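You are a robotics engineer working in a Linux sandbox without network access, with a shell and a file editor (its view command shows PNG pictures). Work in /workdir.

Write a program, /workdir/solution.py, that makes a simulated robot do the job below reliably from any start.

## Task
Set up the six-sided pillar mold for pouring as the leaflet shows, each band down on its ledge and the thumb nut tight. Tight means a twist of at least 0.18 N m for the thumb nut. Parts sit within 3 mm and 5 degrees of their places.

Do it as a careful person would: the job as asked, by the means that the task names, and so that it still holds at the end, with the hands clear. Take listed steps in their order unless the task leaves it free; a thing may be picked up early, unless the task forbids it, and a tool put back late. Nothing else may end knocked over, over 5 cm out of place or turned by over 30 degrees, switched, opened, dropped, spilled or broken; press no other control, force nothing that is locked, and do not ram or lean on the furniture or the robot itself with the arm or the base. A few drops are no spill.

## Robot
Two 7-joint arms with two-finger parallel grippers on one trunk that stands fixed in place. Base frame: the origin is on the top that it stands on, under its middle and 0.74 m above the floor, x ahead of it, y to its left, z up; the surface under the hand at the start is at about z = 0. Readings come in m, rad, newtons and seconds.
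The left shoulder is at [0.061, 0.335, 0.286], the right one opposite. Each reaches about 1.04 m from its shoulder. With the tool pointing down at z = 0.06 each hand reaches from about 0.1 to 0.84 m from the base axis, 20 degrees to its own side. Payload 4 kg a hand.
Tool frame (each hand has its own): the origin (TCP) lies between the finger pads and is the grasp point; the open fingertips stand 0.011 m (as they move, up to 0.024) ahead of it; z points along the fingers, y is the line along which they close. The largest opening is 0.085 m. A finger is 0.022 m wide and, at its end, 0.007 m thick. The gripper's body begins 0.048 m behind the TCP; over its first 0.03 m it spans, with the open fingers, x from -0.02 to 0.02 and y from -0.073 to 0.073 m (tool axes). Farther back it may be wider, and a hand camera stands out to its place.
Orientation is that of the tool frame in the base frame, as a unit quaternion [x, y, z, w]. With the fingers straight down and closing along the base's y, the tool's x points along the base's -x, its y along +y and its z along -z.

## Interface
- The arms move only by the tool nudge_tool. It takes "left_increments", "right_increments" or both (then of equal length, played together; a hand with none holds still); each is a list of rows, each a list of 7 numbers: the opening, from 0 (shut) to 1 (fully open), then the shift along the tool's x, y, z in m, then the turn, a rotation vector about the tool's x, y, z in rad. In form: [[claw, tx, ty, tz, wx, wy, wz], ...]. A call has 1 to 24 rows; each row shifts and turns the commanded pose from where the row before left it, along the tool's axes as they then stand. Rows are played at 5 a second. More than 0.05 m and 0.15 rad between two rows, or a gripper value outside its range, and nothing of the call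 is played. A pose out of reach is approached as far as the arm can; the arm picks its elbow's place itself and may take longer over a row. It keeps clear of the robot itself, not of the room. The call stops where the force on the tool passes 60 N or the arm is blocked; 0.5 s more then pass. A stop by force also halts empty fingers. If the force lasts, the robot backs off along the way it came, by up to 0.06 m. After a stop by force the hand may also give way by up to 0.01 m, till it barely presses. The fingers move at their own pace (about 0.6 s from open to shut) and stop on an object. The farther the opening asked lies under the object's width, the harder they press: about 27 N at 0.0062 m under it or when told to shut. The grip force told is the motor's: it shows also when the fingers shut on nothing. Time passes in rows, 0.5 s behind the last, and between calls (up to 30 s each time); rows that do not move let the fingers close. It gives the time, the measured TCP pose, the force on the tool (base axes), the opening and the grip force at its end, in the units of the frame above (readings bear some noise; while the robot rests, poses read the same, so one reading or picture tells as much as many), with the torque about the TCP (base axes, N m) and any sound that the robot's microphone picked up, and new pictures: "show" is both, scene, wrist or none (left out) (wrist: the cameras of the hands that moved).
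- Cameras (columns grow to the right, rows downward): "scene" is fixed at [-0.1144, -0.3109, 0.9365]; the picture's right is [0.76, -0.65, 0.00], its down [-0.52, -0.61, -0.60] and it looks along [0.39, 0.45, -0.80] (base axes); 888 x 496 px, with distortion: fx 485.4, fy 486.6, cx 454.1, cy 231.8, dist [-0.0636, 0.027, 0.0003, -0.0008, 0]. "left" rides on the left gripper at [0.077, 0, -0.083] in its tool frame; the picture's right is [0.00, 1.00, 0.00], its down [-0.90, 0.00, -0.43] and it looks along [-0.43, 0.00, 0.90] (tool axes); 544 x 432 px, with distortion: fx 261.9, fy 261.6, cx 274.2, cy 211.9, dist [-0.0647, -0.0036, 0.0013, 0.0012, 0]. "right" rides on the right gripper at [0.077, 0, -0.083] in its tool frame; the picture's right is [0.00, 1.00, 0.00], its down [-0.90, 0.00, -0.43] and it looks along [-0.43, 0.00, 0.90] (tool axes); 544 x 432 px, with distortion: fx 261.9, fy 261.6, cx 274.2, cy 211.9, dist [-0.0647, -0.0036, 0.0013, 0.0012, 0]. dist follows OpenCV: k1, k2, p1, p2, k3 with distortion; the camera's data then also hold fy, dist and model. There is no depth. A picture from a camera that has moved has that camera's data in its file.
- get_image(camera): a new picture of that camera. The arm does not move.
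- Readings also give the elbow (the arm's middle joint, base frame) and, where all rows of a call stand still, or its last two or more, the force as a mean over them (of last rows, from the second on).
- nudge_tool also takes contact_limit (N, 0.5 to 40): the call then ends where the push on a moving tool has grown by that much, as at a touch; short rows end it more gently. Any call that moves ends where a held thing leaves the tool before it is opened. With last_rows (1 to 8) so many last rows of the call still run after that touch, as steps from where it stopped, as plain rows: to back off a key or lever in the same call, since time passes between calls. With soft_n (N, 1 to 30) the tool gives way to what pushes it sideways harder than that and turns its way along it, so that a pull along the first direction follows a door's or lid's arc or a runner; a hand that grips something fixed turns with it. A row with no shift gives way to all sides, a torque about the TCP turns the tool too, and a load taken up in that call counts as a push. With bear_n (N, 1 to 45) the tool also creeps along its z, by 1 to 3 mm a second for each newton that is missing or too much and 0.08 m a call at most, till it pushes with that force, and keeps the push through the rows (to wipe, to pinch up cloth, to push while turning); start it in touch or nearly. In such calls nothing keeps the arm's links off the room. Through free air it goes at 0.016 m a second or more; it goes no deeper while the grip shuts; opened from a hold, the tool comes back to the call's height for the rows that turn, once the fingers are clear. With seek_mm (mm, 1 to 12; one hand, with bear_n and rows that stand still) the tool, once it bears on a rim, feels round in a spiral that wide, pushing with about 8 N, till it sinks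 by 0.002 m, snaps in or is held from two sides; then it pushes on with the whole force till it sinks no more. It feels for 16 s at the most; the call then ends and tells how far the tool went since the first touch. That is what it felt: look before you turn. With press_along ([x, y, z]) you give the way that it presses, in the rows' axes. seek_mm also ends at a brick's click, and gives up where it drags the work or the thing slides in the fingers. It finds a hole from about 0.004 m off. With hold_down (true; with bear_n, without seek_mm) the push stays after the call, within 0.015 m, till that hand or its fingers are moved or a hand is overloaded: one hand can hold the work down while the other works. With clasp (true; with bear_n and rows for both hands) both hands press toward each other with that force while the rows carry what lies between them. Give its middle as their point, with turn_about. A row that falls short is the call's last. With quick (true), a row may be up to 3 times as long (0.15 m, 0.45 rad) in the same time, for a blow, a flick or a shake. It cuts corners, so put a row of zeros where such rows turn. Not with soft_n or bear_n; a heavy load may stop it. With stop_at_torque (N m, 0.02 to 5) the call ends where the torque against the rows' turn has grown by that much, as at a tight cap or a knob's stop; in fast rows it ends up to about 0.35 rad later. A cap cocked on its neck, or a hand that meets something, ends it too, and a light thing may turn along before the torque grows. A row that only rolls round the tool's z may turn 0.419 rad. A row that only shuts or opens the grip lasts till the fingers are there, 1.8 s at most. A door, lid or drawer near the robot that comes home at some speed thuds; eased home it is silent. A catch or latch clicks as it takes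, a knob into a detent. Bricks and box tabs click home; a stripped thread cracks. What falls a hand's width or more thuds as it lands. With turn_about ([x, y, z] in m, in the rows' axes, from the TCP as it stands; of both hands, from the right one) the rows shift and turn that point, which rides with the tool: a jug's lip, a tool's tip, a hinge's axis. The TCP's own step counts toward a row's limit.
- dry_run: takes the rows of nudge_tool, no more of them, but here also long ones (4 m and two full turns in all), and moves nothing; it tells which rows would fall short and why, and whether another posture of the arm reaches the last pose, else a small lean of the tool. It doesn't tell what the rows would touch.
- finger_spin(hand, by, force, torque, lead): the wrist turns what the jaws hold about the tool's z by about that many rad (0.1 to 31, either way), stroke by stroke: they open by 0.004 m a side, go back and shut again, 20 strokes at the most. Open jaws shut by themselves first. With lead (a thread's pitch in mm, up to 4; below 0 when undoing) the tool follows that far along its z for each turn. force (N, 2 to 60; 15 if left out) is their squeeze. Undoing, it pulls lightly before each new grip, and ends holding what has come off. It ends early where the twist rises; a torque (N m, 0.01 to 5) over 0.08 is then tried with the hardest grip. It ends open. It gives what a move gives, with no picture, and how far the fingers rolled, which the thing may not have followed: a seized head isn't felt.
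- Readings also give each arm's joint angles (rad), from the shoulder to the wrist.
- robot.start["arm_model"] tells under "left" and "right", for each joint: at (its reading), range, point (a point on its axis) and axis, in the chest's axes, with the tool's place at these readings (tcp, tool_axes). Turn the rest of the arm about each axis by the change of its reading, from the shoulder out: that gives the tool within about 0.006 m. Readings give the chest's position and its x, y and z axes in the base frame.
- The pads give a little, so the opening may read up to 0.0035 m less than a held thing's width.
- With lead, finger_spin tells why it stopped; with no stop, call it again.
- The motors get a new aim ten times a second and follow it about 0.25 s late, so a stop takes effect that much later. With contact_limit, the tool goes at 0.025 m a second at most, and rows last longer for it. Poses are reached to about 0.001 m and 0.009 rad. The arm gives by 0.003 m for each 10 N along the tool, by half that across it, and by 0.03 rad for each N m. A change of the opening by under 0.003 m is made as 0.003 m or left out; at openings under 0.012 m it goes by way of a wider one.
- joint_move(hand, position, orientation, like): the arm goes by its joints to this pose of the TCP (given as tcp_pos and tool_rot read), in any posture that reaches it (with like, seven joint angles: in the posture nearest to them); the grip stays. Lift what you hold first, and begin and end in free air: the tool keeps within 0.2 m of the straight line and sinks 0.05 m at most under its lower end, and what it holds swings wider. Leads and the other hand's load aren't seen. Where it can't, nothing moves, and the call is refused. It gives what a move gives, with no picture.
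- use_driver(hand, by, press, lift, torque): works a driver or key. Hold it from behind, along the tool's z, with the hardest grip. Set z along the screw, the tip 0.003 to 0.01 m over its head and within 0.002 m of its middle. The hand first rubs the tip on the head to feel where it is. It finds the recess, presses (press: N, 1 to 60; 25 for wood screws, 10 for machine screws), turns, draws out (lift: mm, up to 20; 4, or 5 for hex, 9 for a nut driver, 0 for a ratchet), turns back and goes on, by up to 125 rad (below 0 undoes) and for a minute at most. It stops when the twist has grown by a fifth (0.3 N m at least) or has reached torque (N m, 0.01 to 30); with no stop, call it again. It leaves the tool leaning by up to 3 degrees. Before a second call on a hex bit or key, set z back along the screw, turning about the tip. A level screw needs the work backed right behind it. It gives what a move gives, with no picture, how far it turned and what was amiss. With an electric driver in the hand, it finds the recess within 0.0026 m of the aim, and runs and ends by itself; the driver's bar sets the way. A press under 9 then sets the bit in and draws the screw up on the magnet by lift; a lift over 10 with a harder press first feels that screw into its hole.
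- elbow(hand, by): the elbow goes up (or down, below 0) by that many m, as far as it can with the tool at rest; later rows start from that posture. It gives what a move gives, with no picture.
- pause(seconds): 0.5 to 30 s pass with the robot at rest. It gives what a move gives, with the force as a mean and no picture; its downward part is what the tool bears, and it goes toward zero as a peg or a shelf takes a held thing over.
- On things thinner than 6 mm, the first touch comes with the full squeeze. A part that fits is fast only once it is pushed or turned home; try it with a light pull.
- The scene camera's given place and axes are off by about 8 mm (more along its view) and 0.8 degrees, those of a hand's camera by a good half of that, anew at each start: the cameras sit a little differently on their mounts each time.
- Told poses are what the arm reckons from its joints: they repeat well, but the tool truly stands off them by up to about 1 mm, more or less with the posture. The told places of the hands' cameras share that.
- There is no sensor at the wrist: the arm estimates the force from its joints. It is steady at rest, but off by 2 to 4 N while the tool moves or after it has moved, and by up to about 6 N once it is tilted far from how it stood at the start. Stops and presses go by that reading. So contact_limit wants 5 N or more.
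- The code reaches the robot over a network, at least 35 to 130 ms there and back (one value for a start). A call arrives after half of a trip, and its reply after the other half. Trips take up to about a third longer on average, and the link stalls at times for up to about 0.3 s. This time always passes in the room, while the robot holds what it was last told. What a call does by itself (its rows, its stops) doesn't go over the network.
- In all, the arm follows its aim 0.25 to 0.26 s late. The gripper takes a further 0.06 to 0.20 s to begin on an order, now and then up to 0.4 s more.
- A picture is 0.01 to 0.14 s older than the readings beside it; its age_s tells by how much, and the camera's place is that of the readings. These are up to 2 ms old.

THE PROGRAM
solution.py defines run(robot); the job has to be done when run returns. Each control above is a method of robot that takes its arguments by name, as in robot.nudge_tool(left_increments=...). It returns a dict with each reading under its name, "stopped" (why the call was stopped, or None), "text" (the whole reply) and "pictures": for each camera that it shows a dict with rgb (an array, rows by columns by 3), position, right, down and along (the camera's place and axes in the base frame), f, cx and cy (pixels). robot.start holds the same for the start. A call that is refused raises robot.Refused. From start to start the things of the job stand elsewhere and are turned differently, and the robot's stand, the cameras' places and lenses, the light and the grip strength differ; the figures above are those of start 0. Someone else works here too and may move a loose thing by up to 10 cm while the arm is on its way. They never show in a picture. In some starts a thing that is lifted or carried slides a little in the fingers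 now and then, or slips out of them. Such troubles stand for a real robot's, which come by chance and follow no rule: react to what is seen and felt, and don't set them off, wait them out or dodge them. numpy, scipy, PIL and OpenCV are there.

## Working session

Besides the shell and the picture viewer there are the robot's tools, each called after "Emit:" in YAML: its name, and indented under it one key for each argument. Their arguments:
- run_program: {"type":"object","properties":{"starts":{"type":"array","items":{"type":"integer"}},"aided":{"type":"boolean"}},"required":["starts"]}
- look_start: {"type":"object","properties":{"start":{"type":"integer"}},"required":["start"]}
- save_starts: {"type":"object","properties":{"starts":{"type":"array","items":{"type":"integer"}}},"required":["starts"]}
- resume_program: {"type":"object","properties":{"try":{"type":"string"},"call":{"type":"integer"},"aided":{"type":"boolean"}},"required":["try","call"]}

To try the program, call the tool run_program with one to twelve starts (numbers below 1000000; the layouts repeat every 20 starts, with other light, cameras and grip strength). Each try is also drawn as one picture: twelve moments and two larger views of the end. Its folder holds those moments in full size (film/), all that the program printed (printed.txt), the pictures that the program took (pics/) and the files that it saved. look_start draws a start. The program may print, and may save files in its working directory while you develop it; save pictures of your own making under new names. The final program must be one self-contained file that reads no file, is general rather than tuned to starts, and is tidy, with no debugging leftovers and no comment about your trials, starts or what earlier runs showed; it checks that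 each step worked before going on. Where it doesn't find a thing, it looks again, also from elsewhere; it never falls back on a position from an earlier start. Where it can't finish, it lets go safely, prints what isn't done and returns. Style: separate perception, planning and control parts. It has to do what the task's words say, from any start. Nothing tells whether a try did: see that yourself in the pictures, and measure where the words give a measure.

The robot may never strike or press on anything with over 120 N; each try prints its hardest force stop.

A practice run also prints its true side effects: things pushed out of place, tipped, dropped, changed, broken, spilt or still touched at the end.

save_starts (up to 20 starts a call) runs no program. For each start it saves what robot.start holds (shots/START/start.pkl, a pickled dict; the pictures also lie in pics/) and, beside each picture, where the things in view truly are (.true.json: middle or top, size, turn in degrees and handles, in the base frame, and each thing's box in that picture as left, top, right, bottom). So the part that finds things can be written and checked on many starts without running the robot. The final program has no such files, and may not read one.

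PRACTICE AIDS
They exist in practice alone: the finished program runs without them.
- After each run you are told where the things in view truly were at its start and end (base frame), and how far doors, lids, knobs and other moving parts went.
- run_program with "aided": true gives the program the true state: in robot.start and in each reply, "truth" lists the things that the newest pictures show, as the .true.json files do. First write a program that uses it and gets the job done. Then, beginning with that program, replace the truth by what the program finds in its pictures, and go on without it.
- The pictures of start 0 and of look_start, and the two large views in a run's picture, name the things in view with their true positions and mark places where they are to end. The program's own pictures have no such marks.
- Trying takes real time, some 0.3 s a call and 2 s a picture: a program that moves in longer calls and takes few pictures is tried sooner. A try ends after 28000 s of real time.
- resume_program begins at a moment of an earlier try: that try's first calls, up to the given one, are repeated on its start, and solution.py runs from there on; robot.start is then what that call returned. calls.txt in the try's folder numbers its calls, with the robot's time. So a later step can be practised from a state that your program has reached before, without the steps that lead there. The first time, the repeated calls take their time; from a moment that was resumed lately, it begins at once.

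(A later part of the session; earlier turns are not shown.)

```bash
cd /workdir; pkill -f dev/t16.py; grep -c . dev/t16.out; grep BAD dev/t16.out | cut -c1-150; echo '_DROPS = {}; _UNTIL = 9; _SEED = 0; _STATE = None' > dev/cfg.py; ./mk.sh; cat dev/tail.py; cat dev/sum.sh; cat src/00_head.py src/10_geom.py
```

```text
53
201.0 wick pin      106 BAD | err 150.7 tilt  52 (2, ['105:43/0.24/0.83', '51:31/0.28/0.81', '40:30/0.30/0.81']) | err  13.4 tilt 100 (1, ['105:44/0.2
210.0 centering cap   0 BAD none ['0:0/0.00/0.78', '6:0/0.00/0.78', '171:0/0.00/0.77', '180:0/0.01/0.77'] 8s
2368 solution.py


# ---- development hooks ----
import pickle, traceback
_LOG = []; _TRUTH = {}; _N = [0]
_NAMES = {'mold foot': FOOT, 'wick pin': PIN, 'mold seal': SEAL, 'mold half': HALF, 'wide band': WIDE_BAND, 'narrow band': NARROW_BAND, 'centering cap': CAP, 'thumb nut': NUT}
_call = Hand.call
def _c(self, control, **a):
    r = _call(self, control, **a); _N[0] += 1
    for ln in r['text'].split('\n'):
        if 'sound' in ln.lower() or 'heard' in ln.lower(): _say('   #%d SOUND' % _N[0], ln[:120])
    if r.get('pictures') and self.side in r['pictures']:
        d = dict(r['pictures'][self.side]); d.update(loaded=bool(self.load), hand=self.side, tcp=self.pose, opening=self.opening, truth=r.get('truth'), call=_N[0], tag=' '.join(f.name for f in traceback.extract_stack()[-6:-2]))
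        _snap(); _LOG.append(d)
    if r['stopped'] and 'as much as was asked' not in str(r['stopped']) or _VERB: _say('   #%d' % _N[0], control, 'stopped:', r['stopped'], self.reading('force'))
    return r
Hand.call = _c
_VERB = False
def _snap():
    if _LOG and 'scene' not in _LOG[-1] and _JOB:
        j = _JOB[0]
        _LOG[-1]['scene'] = [(t.kind.name, t.T, t.held) for t in j.scene.things + [h.load for h in j.hands.values() if h.load]] + _EXTRA
        _LOG[-1]['mount'] = j.scene.mounts[_LOG[-1]['hand']].T
_JOB = []; _EXTRA = []; _OUT = []
def _say(*a):
    _OUT.append(' '.join(str(x) for x in a))
_print = print
def print(*a):
    _say('> #%d' % _N[0], *a)
    if str(a[0])[0].isupper(): _print('#%d' % _N[0], ' '.join(map(str, a))[:150])
def _wrap(cls, name, after=None):
    f = getattr(cls, name)
    def g(self, *a, **k):
        r = f(self, *a, **k)
        if after: after(self, r, *a)
        return r
    setattr(cls, name, g)
def _load(sc, r, picture, load):
    _snap()
    d = load.T @ inverse(getattr(load, '_first', load.T)); load._first = getattr(load, '_first', load.T)
    _say('   #%d load %s %s agr %.2f open %.4f drift %s %s' % (_N[0], load.kind.name, r, agreement(sight([picture], load)), _JOB[0].hand.opening, np.round((load.T[:3, 3] - load._first[:3, 3]) / MM, 1), np.round(rotvec_of(d) / DEG, 1)))
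_wrap(Scene, 'track_load', _load)
_wrap(Scene, 'track', lambda sc, r, pictures, thing, *a: _say('   #%d track %s %s %s %.1f agr %.2f' % (_N[0], thing.kind.name, r, np.round(thing.T[:2, 3] / MM, 1), yaw_of(thing.T) / DEG, agreement(sight(pictures, thing, sc.others(thing))))))
_wrap(Hand, 'feel', lambda h, r, goal, f: _say('   #%d feel left %s F %s' % (_N[0], np.round((h.pose[:3, 3] - goal[:3, 3]) / MM, 1), h.reading('force'))))
_RNG = [None]; _DONE = set()
_travel = Hand.travel
def _t(self, poses):
    names = [f.name for f in traceback.extract_stack()]
    if self.load and 'put_in' in names and names[-2] == 'go':
        step = len(_JOB[0].scene.built)
        if step not in _DONE:
            _DONE.add(step)
            if _RNG[0].random() < _DROPS.get(step, 0):
                i = int(_RNG[0].integers(1, len(poses)))
                _travel(self, poses[:i])
                self.asked = min(OPEN, self.load.hold.width + 0.012)
                self.follow(poses[i:i + 2])
                self.grip(self.load.hold.grip_opening)
                print('Test drop', self.load.kind.name, i, len(poses), np.round(apply(self.pose, self.load.middle), 3))
                raise Setback('test drop')
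    return _travel(self, poses)
Hand.travel = _t
_next = Job.next_move
def _b(self, kind):
    if len(self.scene.built) > _UNTIL: raise KeyError('end of test')
    return _next(self, kind)
Job.next_move = _b
def _restore(job, st):
    K = {k.name: k for k in ORDER}; sc = job.scene; sc.calibrated = True
    for side, T in st['mounts'].items(): sc.mounts[side].T = np.array(T)
    for n, T in st['things']:
        T = np.array(T)
        if n == 'leaflet': sc.leaflet = Thing(LEAFLET, T)
        elif n == 'foot': sc.foot = Thing(FOOT, T)
        elif norm((T[:3, 3] - sc.foot.T[:3, 3])[:2]) < 0.005 and T[2, 2] > 0.999: sc.built.append(Thing(K[n], inverse(sc.foot.T) @ T))
        else: sc.loose.append(Thing(K[n], T))
    job.hand = [h for h in job.hands.values() if h.side == st['hand']][0]
    job.get_ready = lambda: None
    if st['what'] == 'placed': job.placed = job.planner.seats(ORDER[len(sc.built)])[0]
    if st['what'] == 'lost': job.lost_at = job.hand.pose[:3, 3]
def _found(sc, r, pictures, kind, *a):
    _snap()
    _say('   #%d found' % _N[0], kind.name, len(pictures), getattr(sc, 'dbg', ''), [(np.round(t.middle, 3), round(lean_of(t.T) / DEG)) for t in r])
_wrap(Scene, 'find_fallen', _found)
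_wrap(Planner, 'grasp_for', lambda p, g, things: _say('   #%d grasp' % _N[0], g and (g.arm.side, g.thing.kind.name, g.thing.kind.holds.index(g.load.hold), np.round(tool_angles(g.pick) / DEG), np.round(g.pick[:3, 3], 3))))
_wrap(Job, 'set_down', lambda j, r, spot: _say('   #%d set down' % _N[0], np.round(r.middle, 3), round(lean_of(r.T) / DEG), np.round(tool_angles(j.hand.pose) / DEG)))
_wrap(Hand, 'grip', lambda h, r, o: _say('   #%d grip %.4f -> %.4f F %s' % (_N[0], o, h.opening, h.reading('finger_force'))))
def run(robot):
    _RNG[0] = np.random.default_rng(int(sum(p['rgb'].sum() for p in robot.start['pictures'].values())) + _SEED)
    np.set_printoptions(precision=3, suppress=True, linewidth=200)
    job = Job(robot); _JOB.append(job)
    if _STATE: _restore(job, _STATE)
    try: job.run()
    except Exception:
        _print(traceback.format_exc()[-700:])
    _snap()
    import resource; _say('peak MB', resource.getrusage(resource.RUSAGE_SELF).ru_maxrss // 1024, 'cpu', resource.getrusage(resource.RUSAGE_SELF).ru_utime)
    pickle.dump(_LOG, open('shots.pkl', 'wb')); open('log.txt', 'w').write('\n'.join(_OUT) + '\n')
#!/bin/sh
for d in /workdir/runs/$1*; do echo "== $d"; grep -E "found|set down|^> #[0-9]+ [A-Z]|SOUND|stopped:" $d/log.txt | grep -v "finger_spin stopped" | sed 's/np.float64//g; s/array//g' | cut -c1-${2:-170}; done
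"""Assembles the six-sided pillar mold as its leaflet shows.

Order: wick pin into the foot, seal over the pin, both halves, wide band, narrow band,
centering cap, thumb nut. Sections: geometry, models, perception, planning, control.
Lengths are in metres, poses are 4x4 matrices in the base frame unless named otherwise.
"""
import copy
import itertools
from collections import Counter
from contextlib import contextmanager, suppress
from dataclasses import dataclass, field, replace
from functools import cached_property, lru_cache

import cv2
import numpy as np
from scipy import ndimage
from scipy.spatial import ConvexHull
from scipy.spatial.transform import Rotation

# ======================================================================================
# Geometry
# ======================================================================================

UP = np.array([0.0, 0.0, 1.0])
SIXTH = np.pi / 3
MM = 0.001
DEG = np.pi / 180
FINGERS_DOWN = np.diag([1.0, -1.0, -1.0, 1.0])


def norm(v):
    return np.linalg.norm(v, axis=-1)


def dot(a, b):
    return np.sum(a * b, axis=-1)


def unit(v):
    return v / np.maximum(norm(v), 1e-12)[..., None]


def cost_of(option):
    return option[0]


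def wrap(angle, period=2 * np.pi):
    return (angle + period / 2) % period - period / 2


def pose(position=(0, 0, 0), rotvec=(0, 0, 0)):
    T = np.eye(4)
    T[:3, :3] = cv2.Rodrigues(np.asarray(rotvec, float))[0]
    T[:3, 3] = position
    return T


def placed(position, axes):
    return pose(position, Rotation.from_matrix(np.transpose(axes)).as_rotvec())


def shift(x=0.0, y=0.0, z=0.0):
    return pose((x, y, z))


def turn(yaw):
    return pose(rotvec=(0, 0, yaw))


def tool_pose(position, yaw, tilt=0.0, roll=0.0):
    """Yaw is the camera's side of the hand; tilt leans the hand to that side."""
    return pose(position) @ turn(yaw) @ pose(rotvec=(roll, 0, 0)) @ pose(rotvec=(0, tilt, 0)) @ FINGERS_DOWN


def tool_angles(T):
    """The (yaw, tilt, roll) of tool_pose."""
    yaw, roll, tilt = Rotation.from_matrix((T @ FINGERS_DOWN)[:3, :3]).as_euler("ZXY")
    return np.array([yaw, tilt, roll])


def inverse(T):
    inv = np.eye(4)
    inv[:3, :3] = T[:3, :3].T
    inv[:3, 3] = -T[:3, :3].T @ T[:3, 3]
    return inv


def apply(T, points):
    """Moves points by a pose, or by each of a stack of poses."""
    return np.asarray(points) @ np.swapaxes(T[..., :3, :3], -1, -2) + (T[:, None, :3, 3] if T.ndim == 3 else T[:3, 3])


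def rotvec_of(R):
    return Rotation.from_matrix(R[:3, :3]).as_rotvec()


def yaw_of(T):
    return np.arctan2(T[1, 0] - T[0, 1], T[0, 0] + T[1, 1])


def lean_of(T):
    return np.arccos(np.clip(T[2, 2], -1, 1))


def quarter_turns(T):
    """How far a part is from standing upright."""
    return round(lean_of(T) / (np.pi / 2))


def gap(A, B):
    """Distance and angle between two poses."""
    return norm(A[:3, 3] - B[:3, 3]), norm(rotvec_of(A[:3, :3].T @ B[:3, :3]))


def blend(A, B, t):
    T = A @ pose(rotvec=t * rotvec_of(A[:3, :3].T @ B[:3, :3]))
    T[:3, 3] = (1 - t) * A[:3, 3] + t * B[:3, 3]
    return T


def line(A, B, step=0.04, turn_step=0.13):
    """Evenly spaced poses from just after A up to B."""
    distance, angle = gap(A, B)
    count = max(1, int(np.ceil(max(distance / step, angle / turn_step))))
    return [blend(A, B, (i + 1) / count) for i in range(count)]


class Solid:
    """A faceted shape: triangles that hide things, and edges that show in pictures.

    An edge is a row of (start, end, normal of one face, normal of the other). Sharp edges
    show whenever one of their faces does; smooth ones only as outline.
    """

    def __init__(self, triangles=(), edges=(), smooth=()):
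        self.triangles = np.reshape(triangles, (-1, 3, 3))
        self.edges = np.reshape(edges, (-1, 4, 3))
        self.smooth = np.asarray(smooth, bool)

    @property
    def middle(self):
        return (self.triangles.min(axis=(0, 1)) + self.triangles.max(axis=(0, 1))) / 2

    @property
    def size(self):
        return norm(np.ptp(self.triangles, axis=(0, 1)))

    @cached_property
    def corners(self):
        points = self.triangles.reshape(-1, 3)
        return points[ConvexHull(points).vertices]

    def __add__(self, other):
        return Solid(np.concatenate([self.triangles, other.triangles]),
                     np.concatenate([self.edges, other.edges]),
                     np.concatenate([self.smooth, other.smooth]))

    def moved(self, T):
        edges = np.concatenate([apply(T, self.edges[:, :2]), self.edges[:, 2:] @ T[:3, :3].T], 1)
        return Solid(apply(T, self.triangles), edges, self.smooth)

    def sample(self, spacing):
        """Points along the edges, and the edge of each."""
        counts = np.ceil(norm(self.edges[:, 1] - self.edges[:, 0]) / spacing).astype(int)
        index = np.repeat(np.arange(len(counts)), counts)
        along = (np.arange(len(index)) - (np.cumsum(counts) - counts)[index] + 0.5) / counts[index]
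        start, end = self.edges[index, 0], self.edges[index, 1]
        return start + along[:, None] * (end - start), index

    def lying(self, down):
        """The pose, over the origin, in which it lies on the face of its hull that looks about this way."""
        faces = ConvexHull(self.corners).equations
        depths = -(faces[:, :3] @ self.middle + faces[:, 3])
        face = np.argmax(faces[:, :3] @ down / depths)
        normal = faces[face, :3]
        axis = np.cross(normal, -UP) if abs(normal[2]) < 0.999 else np.array([1.0, 0.0, 0.0])
        return pose((0, 0, depths[face]), unit(axis) * np.arccos(np.clip(-normal[2], -1, 1))) @ shift(*-self.middle)

    def tipped(self, towards, angle):
        """The pose, over the origin, in which it touches the table and leans to a side."""
        T = pose(rotvec=angle * np.cross(UP, towards)) @ shift(*-self.middle)
        return shift(z=-apply(T, self.corners)[:, 2].min()) @ T

    def plain(self):
        """The same shape as a mere occluder."""
        return Solid(self.triangles)


def loft(profile_mm, sides=6, count=None):
    """Sweeps a closed (apothem, height) profile round z, clockwise seen with the axis at left."""
    profile = np.array(profile_mm, float) * MM
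    count = count or sides
    angles = 2 * np.pi / sides * np.arange(count + 1)
    stretch = 1 / np.cos(np.pi / sides) if sides <= 8 else 1.0
    ring = [np.stack([r * stretch * np.cos(angles), r * stretch * np.sin(angles), np.full(count + 1, z)], 1)
            for r, z in profile]

    def normal(i, k):
        dr, dz = profile[(i + 1) % len(profile)] - profile[i % len(profile)]
        a = 2 * np.pi / sides * (k + 0.5)
        return unit([-dz * np.cos(a), -dz * np.sin(a), dr])

    triangles, edges, smooth = [], [], []
    for i, (r, z) in enumerate(profile):
        j = (i + 1) % len(profile)
        if r == 0 and profile[j, 0] == 0:
            continue
        for k in range(count):
            if r > 0:
                triangles.append([ring[i][k], ring[j][k], ring[i][k + 1]])
                edges.append([ring[i][k], ring[i][k + 1], normal(i - 1, k), normal(i, k)])
                smooth.append(False)
            if profile[j, 0] > 0:
                triangles.append([ring[j][k], ring[j][k + 1], ring[i][k + 1]])
        for k in range(count + (count < sides)):
            faces = [normal(i, k - 1), normal(i, k)]
            if count < sides and k in (0, count):
                faces[k > 0] = np.array([0.0, -1.0, 0.0])
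            elif z == profile[j, 1]:
                continue
            edges.append([ring[i][k], ring[j][k], *faces])
            smooth.append(sides > 8)
    return Solid(triangles, edges, smooth)


def slab(low, high):
    """A box between two corners."""
    low, high = np.array(low, float), np.array(high, float)
    cube = loft([(0, 500), (500, 500), (500, -500), (0, -500)], 4).moved(turn(np.pi / 4))
    cube.triangles = cube.triangles * (high - low) + (high + low) / 2
    cube.edges[:, :2] = cube.edges[:, :2] * (high - low) + (high + low) / 2
    return cube


@dataclass
class Block:
    """An obstacle: a rectangle grown by a radius, between two heights along its own z."""

    T: np.ndarray
    half_x: float
    half_y: float
    radius: float
    low: float
    high: float

    def moved(self, T):
        return Block(T @ self.T, self.half_x, self.half_y, self.radius, self.low, self.high)

    def distance(self, points):
        local = (points - self.T[:3, 3]) @ self.T[:3, :3]
        x, y = np.abs(local[..., 0]) - self.half_x, np.abs(local[..., 1]) - self.half_y
        side = np.hypot(np.maximum(x, 0), np.maximum(y, 0)) + np.minimum(np.maximum(x, y), 0) - self.radius
        end = np.maximum(self.low - local[..., 2], local[..., 2] - self.high)
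        return np.hypot(np.maximum(side, 0), np.maximum(end, 0)) + np.minimum(np.maximum(side, end), 0)


def post(radius, high, low=0.0, x=0.0, y=0.0):
    return Block(shift(x, y), 0.0, 0.0, radius, low, high)


def rod(start, end, radius):
    """A block round the line between two points."""
    line = np.asarray(end) - start
    length = norm(line)
    aim = unit(np.cross(UP, line)) * np.arccos(line[2] / length)
    return Block(pose(start, aim), 0.0, 0.0, radius, -radius, length + radius)
```

```bash
cd /workdir; cat src/20_models.py
```

```text
# ======================================================================================
# Models of the parts and of the robot
# ======================================================================================


OPEN = 0.085
SIDE = np.array([0.0, 1.0, 0.0])
FAINT = 0.25    # a share of an outline that is more than bare table ever shows


@dataclass(eq=False)
class Hold:
    """Where the pads take a part, in its frame. Only a true hold is exact enough for putting it in."""

    point: np.ndarray
    closing: np.ndarray
    width: float
    true: bool = True
    squeeze: float = OPEN   # how far under the width the fingers are sent

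    @property
    def grip_opening(self):
        return max(0.0, self.width - self.squeeze)

    @property
    def least_opening(self):
        """The fingers are empty if they read less."""
        return max(0.4 * self.width, self.width - 0.009, self.grip_opening + 0.0007)

    @property
    def let_go_opening(self):
        return min(OPEN, 1.2 * self.width + 0.01)


@dataclass(eq=False)
class Kind:
    """A kind of thing. Its frame lies under its axis; a corner of its hexagon points along x."""

    name: str
    solid: Solid
    blocks: list
    tints: list                 # colours beside the table's: log of red/green, blue/green, brightness
    clarity: float              # the share of its outline that has to show in a picture
    period: float = SIXTH       # the turn about z that leaves it looking the same
    downs: tuple = (SIDE, UP)   # what may face the table once it has fallen
    leanings: tuple = ()        # degrees by which it may topple until something props it up
    reversible: bool = False    # whether it is the same either way up
    mistakes: tuple = ()        # turns about z that leave much of its outline where it was
    holds: list = field(default_factory=list)
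    most_tilt: float = 25 * DEG     # of the hand that puts it in
    seat: float = 0.0           # height of its underside in the finished mold,
    entry: float = 0.0          # where it first meets the mold,
    release: float = 0.0        # and where the hand lets go of it
    push: float = 12.0          # the force at which lowering it ends
    slack: float = 0.005        # how far over the release height that may be
    tolerance: float = 0.0025   # how far over its seat the cameras may then see it

    @cached_property
    def rests(self):
        """The ways in which it stays on a table, upright first."""
        return [np.eye(4)] + [self.solid.lying(down) for down in self.downs]

    @property
    def props(self):
        """Some of the ways in which it leans on other things."""
        return [self.solid.tipped(down, angle * DEG) for down in self.downs if not down[2] for angle in self.leanings]

    @property
    def twins(self):
        """The turns that leave it looking the same."""
        return [turn(yaw) for yaw in np.arange(0, 6.2, self.period or SIXTH / 2)]


def level(angle):
    return np.array([np.cos(angle), np.sin(angle), 0.0])


def across_flats(height, width, count=3):
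    return [Hold(height * UP, level(SIXTH / 2 + np.pi / count * k), width) for k in range(count)]


def across_corners(height, width, count=3):
    return [Hold(height * UP, level(SIXTH * k), width / np.cos(SIXTH / 2), true=False) for k in range(count)]


def on_wall(side, along=0.0):
    """The hold near the top of a half's middle wall (side 0) or of a side wall."""
    normal = level(np.pi / 2 + side * SIXTH)
    return Hold(0.0224 * normal + along * np.cross(UP, normal) + 0.101 * UP, normal, 0.003, true=not side)


def across_seam(height, width):
    """The hold on both edges of a half."""
    return Hold(np.array([0.0, 0.003, height]), level(0.0), width, true=False)


def band(outer):
    inner = outer - 3.2
    return loft([(inner, 14.5), (inner + 0.8, 16), (outer, 16), (outer, 0), (inner + 0.8, 0), (inner, 1.5)])


METAL = [(-0.07, 0.15, 0.15), (0.0, -0.03, -0.30)]     # as it mirrors the ceiling, and the table
LEAFLET_SLOPE = pose((0, -0.0965, 0.0), (np.arctan2(0.265, 0.193), 0, 0))

LEAFLET = Kind(
    "leaflet", slab((-0.21, 0, -0.001), (0.21, 0.327, 0.001)).moved(LEAFLET_SLOPE),
    [Block(LEAFLET_SLOPE @ shift(0, 0.164), 0.213, 0.166, 0.0, -0.06, 0.004),
     Block(shift(0, 0.03), 0.21, 0.07, 0.0, 0.0, 0.05),
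     Block(shift(0, 0.63), 2.0, 0.5, 0.0, 0.0, 0.14),
     Block(shift(0, 0.75), 2.0, 0.5, 0.0, 0.0, 0.36)],
    tints=[(-0.06, 0.15, 0.28)], clarity=0.15, period=2 * np.pi)
FOOT = Kind(
    "foot", loft([(0, 14), (24.4, 14), (24.4, 26), (26.3, 30), (31.2, 30), (31.2, 13), (62, 13), (62, 0), (0, 0)]),
    [post(0.072, 0.014), post(0.036, 0.030)],
    tints=[(-0.20, 0.23, -0.30)], clarity=0.30)
PIN = Kind(
    "wick pin",
    loft([(0, 3), (23.7, 3), (23.7, 0), (0, 0)]) + loft([(0, 128), (1.5, 128), (2.5, 126), (2.5, 3), (0, 3)], 24),
    [post(0.0274, 0.003), post(0.003, 0.128)],
    tints=METAL, clarity=0.30, downs=(SIDE,), leanings=(40, 55, 70, 85, 112),
    holds=across_flats(0.090, 0.005, 6)
    + [replace(hold, true=False) for height in (0.050, 0.110) for hold in across_flats(height, 0.005, 6)],
    seat=0.014, entry=0.030, release=0.014)
SEAL = Kind(
    "seal",
    loft([(0, 24), (20.7, 24), (20.7, 3), (23.8, 3), (23.8, 0), (0, 0)]) + loft([(0, 24), (2.8, 24), (2.8, 0), (0, 0)], 24),
    [post(0.0274, 0.003), post(0.0238, 0.024)],
    tints=[(0.62, -0.06, -0.52)], clarity=0.38,
    holds=[replace(hold, squeeze=hold.width - 0.036)
           for hold in across_flats(0.014, 0.0412) + across_corners(0.0145, 0.0412)],
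    seat=0.017, entry=0.142, release=0.133, push=25.0)
HALF = Kind(
    "mold half",
    loft([(21.1, 110), (22.9, 110), (24.1, 106.7), (24.1, 76), (26.3, 76), (26.3, 22), (29, 22), (29, 14), (24.1, 14),
          (24.1, 0), (21.1, 0)], 6, 3),
    [Block(turn(k * SIXTH) @ shift(0, 0.0224 + grow), 0.0138, 0.0015 + grow, 0.0, 0.0, top)
     for k in (-1, 0, 1) for grow, top in ((0.0, 0.110), (0.0023, 0.022))],
    tints=METAL, clarity=FAINT, period=2 * np.pi, mistakes=(SIXTH, -SIXTH),
    downs=(SIDE, -SIDE, level(SIXTH / 2), level(np.pi - SIXTH / 2), UP), leanings=(25, 50, 72),
    holds=[on_wall(0), on_wall(1, 0.004), on_wall(-1, -0.004), across_seam(0.095, 0.0552), across_seam(0.062, 0.0598)],
    most_tilt=4 * DEG, seat=0.020, entry=0.041, release=0.020, slack=0.0045, tolerance=0.0045)
WIDE_BAND = Kind(
    "wide band", band(29.85), [post(0.034, 0.016)],
    tints=[(-0.36, 0.55, -0.62)], clarity=0.42, downs=(SIDE,), reversible=True,
    holds=across_flats(0.0095, 0.059) + across_corners(0.008, 0.059),
    seat=0.042, entry=0.130, release=0.080)
NARROW_BAND = Kind(
    "narrow band", band(27.9), [post(0.032, 0.016)],
    tints=[(0.46, -0.62, -0.51)], clarity=0.42, downs=(SIDE,), reversible=True,
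    holds=across_flats(0.0095, 0.0552) + across_corners(0.008, 0.0552),
    seat=0.096, entry=0.130, release=0.096)
CAP = Kind(
    "centering cap",
    loft([(19.1, 15), (28.3, 15), (28.3, 0), (25.8, 0), (24.5, 10.3), (19.1, 10.3)])
    + loft([(2.9, 15), (8.6, 15), (8.6, 6), (2.9, 6)], 24),
    [post(0.0324, 0.015)],
    tints=[(-0.05, 0.14, -0.74)], clarity=0.30,
    holds=across_flats(0.009, 0.056) + across_corners(0.0075, 0.056),
    seat=0.1195, entry=0.142, release=0.1195)
NUT = Kind(
    "thumb nut", loft([(0, 20), (13, 20), (14, 19), (14, 8.6), (7, 8.6), (7, 0), (2.6, 0), (2.6, 12), (0, 12)], 24),
    [post(0.014, 0.020)],
    tints=[(0.12, -0.52, -0.05), (0.19, -0.75, -0.35)], clarity=0.40, period=0.0, downs=(SIDE, SIDE - UP, UP),
    holds=across_flats(0.0135, 0.028, 6),
    most_tilt=4 * DEG, seat=0.135, entry=0.142, release=0.140, slack=0.0015)

ORDER = [PIN, SEAL, HALF, HALF, WIDE_BAND, NARROW_BAND, CAP, NUT]


@dataclass(eq=False)
class Thing:
    kind: Kind
    T: np.ndarray
    hold: Hold = None       # if it is held; T is then in the frame of the tool,
    origin: object = None   # and this is the same part where it lay before

    @property
    def held(self):
        return self.hold is not None

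    @property
    def clarity(self):
        """The share of its outline that has to show."""
        return self.kind.clarity if lean_of(self.T) < DEG else FAINT

    @property
    def middle(self):
        return apply(self.T, self.kind.solid.middle)

    @property
    def top(self):
        return apply(self.T, self.kind.solid.triangles)[..., 2].max()

    @property
    def blocks(self):
        return [block.moved(self.T) for block in self.kind.blocks]


PAD_HALF_WIDTH = 0.011
PAD_DEPTH = 0.008       # a hold's point lies this far behind the fingertips
CAMERA_MOUNT = pose((0.077, 0, -0.083), (0, -np.arctan2(0.43, 0.9028), 0)) @ turn(np.pi / 2)
MAST = [post(0.050, 0.10), Block(shift(-0.03), 0.102, 0.027, 0.0, 0.085, 0.13),
        Block(shift(-0.08), 0.08, 0.0, 0.022, 0.1, 1.0)]


def fingertip(opening):
    """How far the fingertips stand ahead of the TCP; they swing forward as they close."""
    return np.sqrt(0.0571 ** 2 - (opening / 2 - 0.0049) ** 2) - 0.032


def hand_solid(opening):
    """What of the hand may hide things from its own camera, in the tool frame."""
    y, tip = opening / 2, fingertip(opening)
    link = np.arctan2(y + 0.0077 - 0.0132, tip - 0.0445 + 0.0775)
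    finger = (slab((-0.012, y - 0.0005, tip - 0.040), (0.012, y + 0.009, tip + 0.001))
              + slab((-0.014, y + 0.004, tip - 0.040), (0.014, y + 0.016, tip - 0.010))
              + slab((-0.015, y + 0.004, tip - 0.060), (0.015, y + 0.034, tip - 0.036))
              + slab((-0.021, -0.009, 0), (0.021, 0.009, 0.066)).moved(pose((0, 0.0132, -0.0775), (-link, 0, 0)))
              + slab((-0.015, y + 0.02, -0.10), (0.015, 0.074, tip - 0.058)))
    return (finger + finger.moved(turn(np.pi)) + slab((-0.023, -0.04, -0.10), (0.023, 0.04, -0.048))).plain()


@lru_cache(64)
def hand_balls(opening):
    """Balls (x, y, z, radius) that fill the pads, and those that fill the rest of the hand."""
    y, tip = opening / 2, fingertip(opening)
    pad = [(x, y + 0.004, tip - back, 0.004) for x in (-0.0075, 0, 0.0075) for back in (0.0035, 0.010, 0.018)]
    links = [(x, y + 0.007, tip - back, 0.007) for x in (-0.006, 0.006) for back in (0.020, 0.032)]
    elbow = np.array([y + 0.023, tip - 0.050])
    for t in (0, 0.33, 0.67, 1):
        links.append((0, *((1 - t) * elbow + t * np.array([0.058, -0.080])), 0.013))
        knuckle = (1 - t) * np.array([y + 0.0077, tip - 0.0445]) + t * np.array([0.0132, -0.0775])
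        links += [(x, *knuckle, 0.007) for x in (-0.013, 0.013)]
    body = [(x, y, -0.057, 0.009) for x in (-0.011, 0, 0.011) for y in (-0.012, 0, 0.012)]
    body += [(0, 0, -0.092, 0.037), (0, 0, -0.12, 0.042), (0.082, 0, -0.095, 0.030), (0.052, 0, -0.11, 0.022)]
    body += [(-0.058, y, -0.17, 0.024) for y in (-0.026, 0, 0.026)]
    body += [(0, 0, -back, 0.049) for back in (0.16, 0.2, 0.24, 0.28)]
    mirror = np.array([1, -1, 1, 1])
    return np.concatenate([pad, pad * mirror]), np.concatenate([links, links * mirror, body])
```

```bash
cd /workdir; cat src/50_control.py | head -c 29000
```

```text
# ======================================================================================
# Control
# ======================================================================================

CLOSE_BESIDE = np.array([(0.0, 0.0)] + [(radius * np.cos(a), radius * np.sin(a))
                                        for radius in (0.001, 0.002) for a in np.array([0, 3, 1, 4, 2, 5]) * SIXTH])


class Setback(Exception):
    """A move did not work out. The job goes on from what the cameras then show."""


class Missed(Setback):
    """A hand does not get to a pose, though nothing has stopped it."""


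class Hand:
    """Moves one arm and reads its sensors."""

    def __init__(self, robot, readings, arm, mount):
        self.robot, self.readings, self.arm, self.mount = robot, readings, arm, mount
        self.side = arm.side
        self.asked = OPEN   # the opening that the rows carry
        self.load = None

    def reading(self, name):
        return np.array(self.readings[f"{self.side}_{name}"])

    @property
    def pose(self):
        return pose(self.reading("tcp_pos"), Rotation.from_quat(self.reading("tool_rot")).as_rotvec())

    @property
    def opening(self):
        return float(self.reading("opening"))

    @property
    def joints(self):
        return self.reading("joint angles")

    @property
    def twist(self):
        return -self.arm.outward * (self.joints[6] + self.joints[4] * np.cos(self.joints[5]))

    @property
    def load_height(self):
        return (self.pose @ self.load.T)[2, 3]

    def call(self, control, **arguments):
        try:
            reply = getattr(self.robot, control)(**arguments)
        except self.robot.Refused as refusal:
            raise Setback(f"{control} was refused: {refusal}")
        self.readings.update(reply)
        return reply

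    def play(self, steps, **options):
        """Plays steps given in the tool's frame, up to a stop. Returns the last reply."""
        rows = [[self.asked / OPEN, *map(float, step[:3, 3]), *map(float, rotvec_of(step))] for step in steps]
        for first in range(0, len(rows), 24):
            reply = self.call("nudge_tool", **{f"{self.side}_increments": rows[first:first + 24]}, **options)
            if reply["stopped"]:
                break
        return reply

    def follow(self, poses, **options):
        """Goes through poses. Returns why it was stopped, if it was."""
        return self.play([inverse(A) @ B for A, B in zip([self.pose] + poses, poses)], **options)["stopped"]

    def travel(self, poses):
        stopped = self.follow(poses)
        if stopped:
            raise Setback(f"the {self.side} hand was stopped: {stopped}")

    def settle(self, goal, within=0.3 * MM):
        """Goes straight to a pose close by and corrects what is left of the error."""
        for _ in range(4):
            distance, angle = gap(self.pose, goal)
            if distance + 0.08 * angle < within + 0.15 * MM:
                break
            self.travel(line(self.pose, goal, 0.025, 0.1))
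        distance, angle = gap(self.pose, goal)
        if distance > within + 2 * MM or angle > 3 * DEG:
            raise Missed(f"the {self.side} hand did not get to its place")

    def feel(self, goal, force):
        """Goes straight towards a pose until something resists with a force."""
        for _ in range(4):
            before = self.pose
            stopped = self.follow(line(before, goal, 0.005, 0.05), contact_limit=force)
            if not stopped or gap(before, self.pose)[0] < 2.5 * MM or gap(self.pose, goal)[0] < 3.5 * MM:
                break

    def bear_down(self, force, circling=0.0):
        """Presses straight down with a force, and meanwhile goes round a small level circle."""
        turns = np.linspace(0, 4 * np.pi, 13)
        path = [shift(circling * np.cos(a), circling * np.sin(a)) @ self.pose for a in turns] + [self.pose]
        self.follow(path, bear_n=force, press_along=[float(x) for x in -self.pose[2, :3]])

    def lift(self, height):
        if height > 0:
            self.follow(line(self.pose, raised(self.pose, height), 0.015))

    def grip(self, opening):
        self.asked = opening
        self.play([np.eye(4)] * 2)

    def raise_elbow(self):
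        if norm(self.arm.elbow(self.pose) - self.reading("elbow")) > 0.1:
            self.call("elbow", hand=self.side, by=0.3)

    def take_posture(self, joints):
        T = self.arm.tool_at(joints)
        self.call("joint_move", hand=self.side, position=T[:3, 3].tolist(),
                  orientation=Rotation.from_matrix(T[:3, :3]).as_quat().tolist(), like=joints.tolist())

    def look(self):
        reply = self.play([np.eye(4)], show="wrist")
        return Picture(reply["pictures"][self.side], self.pose, self.mount, self.opening, self.load)

    def torque_after_roll(self, angle, **options):
        """Rolls the tool, and tells the torque about the upright at the end of that."""
        self.play([turn(angle / 2)] * 2, **options)
        return self.reading("torque")[2]


class Crew:
    """Both hands, of which one works while the other waits out of the way, and their cameras."""

    def __init__(self, robot):
        self.scene, readings = Scene(), dict(robot.start)
        arms = [Arm(robot.start, side) for side in ("left", "right")]
        self.hands = {arm: Hand(robot, readings, arm, self.scene.mounts[arm.side]) for arm in arms}
        self.planner = Planner(arms, self.scene)
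        self.hand = None
        self.surveys = 0

    @property
    def holder(self):
        return next((hand for hand in self.hands.values() if hand.load), None)

    def go(self, goal):
        """Takes the working hand to a pose by a free way."""
        hand = self.hand
        if not hand.load:
            self.untangle()
        other, = [each for each in self.hands.values() if each is not hand]
        blocks = self.planner.obstacles(hand.arm) + other.arm.blocks(other.pose, other.reading("elbow"))
        route = plan_route(hand.arm, hand.pose, hand.twist, goal, max(hand.opening, hand.asked), blocks, hand.load)
        try:
            if route is None:
                raise Missed(f"the {hand.side} hand has no free way")
            hand.travel(route)
            hand.raise_elbow()
            hand.settle(goal, 3 * MM)
        except Setback:
            self.planner.shunned.append((hand.arm, goal))
            raise

    def back_off(self):
        """Draws the working hand straight up, clear of all parts."""
        hand = self.hand
        if hand:
            if not hand.load and hand.opening < STRADDLE:
                hand.grip(STRADDLE)
            hand.lift(HEADROOM - lowest_point(hand.pose, hand.opening, hand.load))
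            if not hand.load:
                hand.asked = OPEN

    def untangle(self):
        """If the working hand's wrist has turned over, takes the arm back to an easy posture."""
        hand = self.hand
        if hand and abs(hand.joints[4]) > 2.0:
            hand.lift(0.33 - hand.pose[2, 3])
            postures, poses = hand.arm.way_to_ease(hand.joints)
            whole = [*map(hand.arm.tool_at, postures), *poses]
            if hand_clearance(hand.arm, whole, OPEN, self.planner.obstacles(hand.arm), hand.load).min() > 0.02:
                with suppress(Setback):
                    for joints in postures:
                        hand.take_posture(joints)
                    hand.travel(line(hand.pose, poses[0]) + poses[1:])

    def park(self):
        if self.hand:
            self.go(self.hand.arm.rest)
            self.hand = None

    def use(self, arm):
        if self.hand is not self.hands[arm]:
            self.park()
        self.hand = self.hands[arm]
        return self.hand

    def get_ready(self):
        for hand in self.hands.values():
            hand.lift(0.35 - hand.pose[2, 3])
        for hand in sorted(self.hands.values(), key=lambda hand: -abs(hand.pose[1, 3])):
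            self.use(hand.arm)
        self.park()

    def look_from(self, arm, poses):
        """Pictures from those of the poses that the hand gets to."""
        pictures = []
        for T in poses:
            hand = self.use(arm)
            try:
                self.go(raised(T, lowest_point(T, OPEN) - lowest_point(T, OPEN, hand.load)))
                pictures.append(hand.look())
            except Missed as setback:
                print(f"Leaving out a view: {setback}.")
        return pictures

    def look_at(self, point, height, count):
        """Pictures of a point from different sides, by the working hand or else by the other."""
        arms = sorted(self.hands, key=lambda arm: self.hands[arm] is not self.hand)
        views = {arm: self.planner.views(arm, point, height, count, tool_angles(self.hands[arm].pose)[0])
                 for arm in arms}
        arm = max(arms, key=lambda arm: len(views[arm]))
        return self.look_from(arm, views[arm])

    def look_round(self):
        """Pictures of the whole table, each time from other places."""
        self.surveys += 1
        return [picture for arm in self.hands for picture in self.look_from(arm, survey_poses(arm, self.surveys - 1))]


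class Job(Crew):
    """The steps of the leaflet, each checked before the next begins."""

    MOVES, SURVEYS = 30, 4  # allowed for each step
    TWIST_ASKED = 0.30      # N m
    TWIST_NEEDED = 0.21     # the task's 0.18 and the scatter of the mean reading
    STEADYING = 7.0         # N; pressing down keeps the foot from turning with the nut

    def __init__(self, robot):
        super().__init__(robot)
        self.placed = None      # the seat of a part that was left on the mold but is not yet checked
        self.lost_at = None     # where a part was last seen
        self.regrip = False     # whether the held part has to be set down and taken anew
        self.pushes = 0         # how often the band that was last taken has been pushed on the mold
        self.twist = 0.0        # the last that the nut was measured to take

    def run(self):
        try:
            self.get_ready()
            self.build()
        except Setback as setback:
            print(f"Giving up: {setback}.")
        finally:
            self.withdraw()
        left = ORDER[len(self.scene.built):]
        print("Not done: " + ", ".join(kind.name for kind in left) if left else "The mold is set up.")

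    def build(self):
        moves, surveys = Counter(), Counter()
        while len(self.scene.built) < len(ORDER):
            step, surveys_before = len(self.scene.built), self.surveys
            if moves[step] >= self.MOVES or surveys[step] > self.SURVEYS:
                raise Setback(f"the {ORDER[step].name} could not be built in")
            try:
                self.next_move(ORDER[step])
            except Setback as setback:
                print(f"Setback: {setback}.")
                self.back_off()
                self.untangle()
            moves[step] += 1
            surveys[step] += self.surveys - surveys_before

    def next_move(self, kind):
        """Makes the one move that brings a step forward from the state that it is in."""
        if not self.scene.foot:
            self.survey()
        elif self.holder:
            self.deliver(kind)
        elif self.placed is not None:
            self.inspect(kind)
        elif self.lost_at is not None:
            self.search()
        elif self.scene.loose_of(kind):
            self.take(kind)
        else:
            self.survey()

    def withdraw(self):
        """Puts down what is still held and takes the hands away."""
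        for _ in range(4):
            try:
                if self.holder:
                    self.use(self.holder.arm)
                    self.set_down(None)
                return self.park()
            except Setback:
                self.back_off()

    # ---- Finding things ----

    @property
    def missing(self):
        """The kinds of the parts whose places are not known."""
        kinds = ORDER[len(self.scene.built) + bool(self.holder or self.placed is not None):]
        for thing in self.scene.loose:
            kinds.remove(thing.kind)
        return kinds

    def survey(self):
        """Looks over the whole table for the leaflet, the foot and the parts that are still loose."""
        scene = self.scene
        pictures = self.look_round()
        if not pictures:
            raise Setback("the hands do not get over the table")
        if not scene.leaflet:
            scene.find_leaflet(pictures)
        scene.find_foot(pictures)
        if not scene.foot:
            raise Setback("the foot is not to be seen")
        if scene.calibrated:
            scene.drop_strays(pictures, scene.TABLE)
        else:
            for arm in reversed(self.hands):
                pictures += self.look_from(arm, self.planner.views(arm, scene.foot.middle, 0.2, 3, 0.0))
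            scene.calibrate(pictures)
            scene.find_standing(pictures, self.missing)
            scene.adjust(pictures, [scene.foot] + [thing for thing in scene.loose if thing.kind is not HALF])
        self.gather(pictures, scene.TABLE)

    def lose(self, point, message):
        self.lost_at = point
        raise Setback(message)

    def lose_track(self, thing, how):
        """Stops trusting the place of a loose part."""
        self.scene.loose.remove(thing)
        self.lose(thing.middle, f"the {thing.kind.name} {how}")

    def search(self):
        """Looks for what is lost round the place where it was last seen."""
        self.check_halves()
        point, self.lost_at = self.lost_at * (1, 1, 0), None
        pictures = self.look_at(point, 0.28, 4)
        if pictures:
            self.scene.drop_strays(pictures, nearby(point, 0.18))
            self.gather(pictures, nearby(point, 0.25))

    def gather(self, pictures, area):
        """Looks from close by at whatever may be a missing part in pictures of an area."""
        for kind in self.missing:
            seen = self.scene.find_fallen(pictures, kind, area)[:3]
            thing = next(filter(None, map(self.look_closely, seen)), None)
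            if thing:
                self.take_note(thing)

    def look_closely(self, seen):
        """The part as it truly lies where it seemed to be, or None."""
        with self.scene.supposing([], [seen]):
            pictures = self.look_at(seen.middle, seen.middle[2] + 0.05 + 0.9 * seen.kind.solid.size, 3)
        if not pictures:
            return None
        return next(iter(self.scene.find_fallen(pictures, seen.kind, nearby(seen.middle, 0.09))), None)

    def take_note(self, thing):
        """Counts a part that was found as loose, unless it has fallen into its own place on the mold."""
        kind, scene = thing.kind, self.scene
        if kind is ORDER[len(scene.built)] and self.placed is None and not self.holder:
            for seat in self.planner.seats(kind):
                error = inverse(scene.foot.T @ seat) @ thing.T
                turned = wrap(yaw_of(error), kind.period) if kind.period else 0.0
                if (norm(error[:2, 3]) < 0.004 and lean_of(error) < 8 * DEG and abs(turned) < 8 * DEG
                        and (self.is_seated(kind, error) or kind in (SEAL, NUT) or self.may_push(kind))):
                    self.placed = seat
                    return
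        scene.loose.append(thing)

    def look_at_mold(self):
        pictures = self.look_at(apply(self.scene.foot.T, (0, 0, 0.07)), 0.19, 2)
        self.track_foot(pictures)
        return pictures

    def track_foot(self, pictures):
        if not self.scene.track(pictures, self.scene.foot):
            self.scene.forget_foot()
            raise Setback("the foot is not where it was")

    def check_halves(self, pictures=None):
        """Makes sure that no half has been knocked or pulled out of the mold."""
        scene = self.scene
        if any(part.kind is HALF for part in scene.built) and not scene.check_halves(pictures or self.look_at_mold()):
            self.lose(scene.foot.middle, "a half has come out of the mold")

    # ---- Taking a part ----

    def hover_over(self, kind):
        """Brings a hand over a loose part of this kind, or over one in its way. Returns the grasp and a picture."""
        scene = self.scene
        for _ in range(4):
            things = scene.loose_of(kind)
            grasp = self.planner.grasp_for(things) or self.planner.grasp_to_free(things)
            if not grasp:
                self.lose_track(things[0], "is out of the hands' reach")
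            hand, planned = self.use(grasp.arm), grasp.pick
            self.go(grasp.overlook)
            picture = hand.look()
            if not scene.look_for([picture], grasp.thing):
                self.lose_track(grasp.thing, "is not where it was")
            scene.check_round(picture, grasp.thing)
            if np.all(np.less(gap(planned, grasp.pick), (0.008, 8 * DEG))) and self.planner.approach(grasp) < np.inf:
                return grasp, picture
        self.lose_track(grasp.thing, "does not stay in its place")

    def take(self, wanted):
        grasp, overview = self.hover_over(wanted)
        hand, thing, kind, scene = self.hand, grasp.thing, grasp.thing.kind, self.scene
        hand.asked = grasp.opening
        self.go(grasp.near)
        picture = hand.look()
        if not scene.track([picture], thing):
            raise Setback(f"the {kind.name} does not show between the fingers")
        scene.track([picture, overview], thing)
        hand.settle(grasp.near)
        hand.feel(grasp.pick, 10)
        if hand.pose[2, 3] > grasp.pick[2, 3] + 2.5 * MM:
            self.planner.shunned.append((hand.arm, grasp.pick))
            raise Setback(f"the fingers met something above the {kind.name}")
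        hand.settle(grasp.pick, 0.6 * MM)
        x, _, z = (inverse(hand.pose) @ grasp.pick)[:3, 3]
        hold = grasp.load.hold
        hand.grip(hold.grip_opening)
        if not hold.least_opening < hand.opening < hold.width + 0.004:
            self.planner.shunned.append((hand.arm, grasp.pick))
            hand.grip(grasp.opening)
            self.lose_track(thing, "is not between the fingers as it should be")
        scene.loose.remove(thing)
        hand.load = Thing(kind, shift(x, 0, z) @ grasp.load.T, hold, thing)
        self.regrip, self.pushes = within(thing.middle, nearby(scene.foot.middle, 0.04)), 0
        hand.lift(HEADROOM - hand.load_height if self.regrip else 0.03)
        self.check_load()

    def check_load(self):
        """Looks how the part sits in the working hand. Returns the picture, and whether the part shows in it."""
        hand, load = self.hand, self.hand.load
        picture = hand.look()
        if hand.opening <= load.hold.least_opening:
            hand.load = None
            self.lose(apply(hand.pose, load.middle), f"the {load.kind.name} is not in the hand")
        return picture, self.scene.track_load(picture, load)

    def let_go(self):
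        """Opens the fingers and draws them up clear."""
        hand, load = self.hand, self.hand.load
        thing, hand.load = Thing(load.kind, hand.pose @ load.T), None
        hand.grip(load.hold.let_go_opening)
        top = max(each.top for each in [thing] + self.scene.mold if norm((each.middle - thing.middle)[:2]) < 0.04)
        hand.follow(line(hand.pose, drawn_out(hand.pose, hand.opening, top + 0.015), 0.015))
        hand.asked = OPEN

    def set_down(self, spot):
        """Leaves the held part on the table in this pose, or else in any. Returns it as it should lie."""
        hand, load = self.hand, self.hand.load
        spot = self.planner.any_spot(hand.arm, load)[1] if spot is None else spot
        if spot is None:
            raise Setback(f"there is no place for the {load.kind.name}")
        try:
            self.go(raised(tool_at_rest(load, spot), 0.03))
            self.check_load()
            goal = tool_at_rest(load, spot)
            hand.settle(raised(goal, 0.008), 0.6 * MM)
            hand.feel(raised(goal, -0.003), 8)
            if hand.pose[2, 3] > goal[2, 3] + 0.006:
                raise Setback(f"the {load.kind.name} met something above the table")
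        except Setback:
            self.planner.shunned.append((hand.arm, tool_at_rest(load, spot)))
            raise
        self.let_go()
        return Thing(load.kind, spot)

    def put_aside(self, spot):
        """Sets the held part down, and looks how it has come to rest."""
        meant = self.set_down(spot)
        thing = self.look_closely(meant)
        if not thing:
            self.lose(meant.middle, f"the {meant.kind.name} is not where it was set down")
        self.scene.loose.append(thing)
        self.check_halves()

    # ---- Putting a part in ----

    def deliver(self, kind):
        """Puts the held part in, or sets it down if it was only in the way or cannot go in as it is held."""
        hand = self.use(self.holder.arm)
        if hand.opening <= hand.load.hold.least_opening:
            self.check_load()
        if hand.load.kind is not kind:
            return self.put_aside(None)
        _, seat = self.planner.seat_for(hand.arm, hand.load)
        if seat is None or self.regrip:
            return self.put_aside(self.planner.spot_for(hand.arm, hand.load)[1])
        self.put_in(seat)
        self.placed = seat
        if kind is NUT:
            self.tighten()
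        self.let_go()
        if kind is SEAL:
            self.press_seal()

    def tool_for(self, seat, height, aside=(0.0, 0.0)):
        """The tool pose that has the held part over its seat, with its underside at a height."""
        load = self.hand.load
        return self.scene.foot.T @ seat @ shift(*aside, height - load.kind.seat) @ inverse(load.T)

    def aim(self):
        """Measures the held part and the foot in one picture."""
        picture, seen = self.check_load()
        if not seen:
            self.regrip = True
            raise Setback(f"the {self.hand.load.kind.name} does not show between the fingers")
        self.track_foot([picture])

    def put_in(self, seat):
        """Lowers the held part to where it is let go. If it meets a rim, it tries close beside."""
        hand, kind = self.hand, self.hand.load.kind
        outward = np.array([0.0, 0.004 if kind is HALF else 0.0])   # a half passes the seal's top at a distance
        self.go(self.tool_for(seat, self.planner.over_mold(kind), outward))
        self.aim()
        hand.settle(self.tool_for(seat, self.planner.over_mold(kind), outward), 0.8 * MM)
        for aside in CLOSE_BESIDE:
            hand.feel(self.tool_for(seat, kind.entry + 0.007, outward), 10)
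            self.aim()
            hand.settle(self.tool_for(seat, kind.entry + 0.005, outward + aside))
            if kind is HALF:
                hand.feel(self.tool_for(seat, 0.0355, outward + aside), 10)
                if hand.load_height < 0.038:
                    hand.feel(self.tool_for(seat, 0.0345, 0.15 * outward + aside), 10)
            if kind is not HALF or hand.load_height < 0.038:
                hand.feel(self.tool_for(seat, kind.release - 0.002, 0.08 * outward + aside), kind.push)
            if hand.load_height < kind.release + kind.slack:
                return
            print(f"The {kind.name} stopped {(hand.load_height - kind.release) / MM:.1f} mm high.")
            hand.lift(kind.entry + 0.007 - hand.load_height)
        self.regrip = True
        raise Setback(f"the {kind.name} does not go in")

    def press_seal(self):
        """Slides the seal down the pin: with level fingertips at first, then leaning past the pin's top."""
        home = SEAL.seat + 0.024
        for tilts, top, end in (((0.0,), 0.168, 0.105), ((-30 * DEG, 30 * DEG), 0.112, home)):
            arm, R = self.planner.push_on_seal(tilts, (top, end))
            if not arm:
                raise Setback("there is no way to push the seal")
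            hand = self.use(arm)
            self.go(raised(self.planner.fingers_on_pin(R, 0.168), 0.02))
            self.scene.track([hand.look()], self.scene.foot)
            hand.grip(STRADDLE)
            hand.settle(self.planner.fingers_on_pin(R, 0.172))
            goal = self.planner.fingers_on_pin(R, end)
            for force, circling in ((25, 0.0012), (32, 0.0018), (40, 0.0022), (45, 0.0022), (45, 0.0015)):
                if end > home or hand.pose[2, 3] > goal[2, 3] + 0.015:
                    hand.follow(line(hand.pose, raised(goal, -0.003), 0.004), contact_limit=25)
                    print(f"seal push: {(hand.pose[2, 3] - goal[2, 3]) / MM:.1f} mm left", hand.reading("force"))
                if end == home and hand.pose[2, 3] < goal[2, 3] + 0.015:
                    hand.bear_down(force, circling)
                    print(f"seal bear: {(hand.pose[2, 3] - goal[2, 3]) / MM:.1f} mm left", hand.reading("force"))
                if hand.pose[2, 3] < goal[2, 3] + (0.002 if end == home else 0.006):
                    break
            hand.lift(0.012)
            hand.travel(line(hand.pose, self.planner.fingers_on_pin(R, 0.18), 0.02))
            hand.asked = OPEN

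    def may_push(self, kind):
        return kind in (WIDE_BAND, NARROW_BAND) and self.pushes < 3

    def push_band(self, kind, seat, rise):
        """Takes hold of a band that has stuck so far over its ledge, and pushes it down."""
        self.pushes += 1
        grasp = self.planner.grasp_to_push(Thing(kind, self.scene.foot.T @ seat))
        if not grasp:
            raise Setback(f"there is no way to push the {kind.name}")
        hand, above = self.use(grasp.arm), drawn_out(grasp.pick, OPEN, HEADROOM)
        hand.asked = grasp.opening
        self.go(above)
        hand.settle(above)
        hand.feel(raised(grasp.pick, rise), 10)
        hand.grip(0.0)
        hand.feel(grasp.pick, 15)
        hand.bear_down(12 + 6 * self.pushes, 0.0005)
        hand.grip(grasp.opening)
        self.back_off()

    def tighten(self):
        """Runs the nut between the fingers down, and measures the twist that it then takes."""
        hand = self.hand
        for _ in range(6):
            reply = hand.call("finger_spin", hand=hand.side, by=31, force=15, torque=self.TWIST_ASKED, lead=0.8)
            print("spin", reply["stopped"], hand.pose[2, 3], hand.opening)
            if reply["stopped"]:
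                break
        hand.grip(NUT.holds[0].let_go_opening)
        free = np.mean([hand.torque_after_roll(-0.12) for _ in range(8)])
        hand.grip(0.0)
        hand.torque_after_roll(0.12, bear_n=self.STEADYING)
        twists = []
        while len(twists) < 4 or len(twists) < 7 and np.mean(twists[-4:]) < self.TWIST_ASKED:
            twists.append(hand.torque_after_roll(0.12, bear_n=self.STEADYING) - free)
        self.twist = np.mean(twists[-5:])
        print(f"Twist on the nut: {self.twist:.2f} N m.", free, np.array(twists))

    def tighten_anew(self, nut):
        """Takes hold of the nut where it sits on the pin, and tightens it."""
        grasp = self.planner.grasp_to_turn(nut)
        if not grasp:
            raise Setback("there is no way to reach the thumb nut")
        hand = self.use(grasp.arm)
        self.go(grasp.near)
        hand.grip(grasp.opening)
        hand.feel(grasp.pick, 10)
        self.tighten()
        hand.grip(grasp.opening)
        self.back_off()

    @staticmethod
    def is_seated(kind, error):
        """Whether a part that stands off its seat by this pose is in its place."""
        return lean_of(error) < 4 * DEG and error[2, 3] < kind.tolerance

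    def inspect(self, kind):
        """Checks by sight that the part left on the mold sits in its place, and counts it as built in."""
        scene, seat, pictures = self.scene, self.placed, self.look_at_mold()
        part = scene.find_on_mold(pictures, kind, seat)
        if not part:
            self.placed = None
            self.lose(scene.foot.middle, f"the {kind.name} does not show on the mold")
        error = inverse(scene.foot.T @ seat) @ part.T
        print(f"{kind.name}: {np.round(error[:3, 3] / MM, 1)} mm, {np.round(rotvec_of(error) / DEG, 1)} degrees")
        if self.is_seated(kind, error) and (kind is not NUT or self.twist >= self.TWIST_NEEDED):
            self.placed = None
            scene.built.append(Thing(kind, seat @ shift(*error[:2, 3]) @ turn(yaw_of(error))))
            self.check_halves(pictures)
        elif kind is NUT and lean_of(error) < 4 * DEG:
            self.twist = 0.0
            self.tighten_anew(part)
        elif kind is SEAL:
            self.press_seal()
        elif self.may_push(kind):
            self.push_band(kind, seat, error[2, 3])
        else:
            self.placed = None
            self.lose(scene.foot.middle, f"the {kind.name} is not seated")


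def run(robot):
    Job(robot).run()
```

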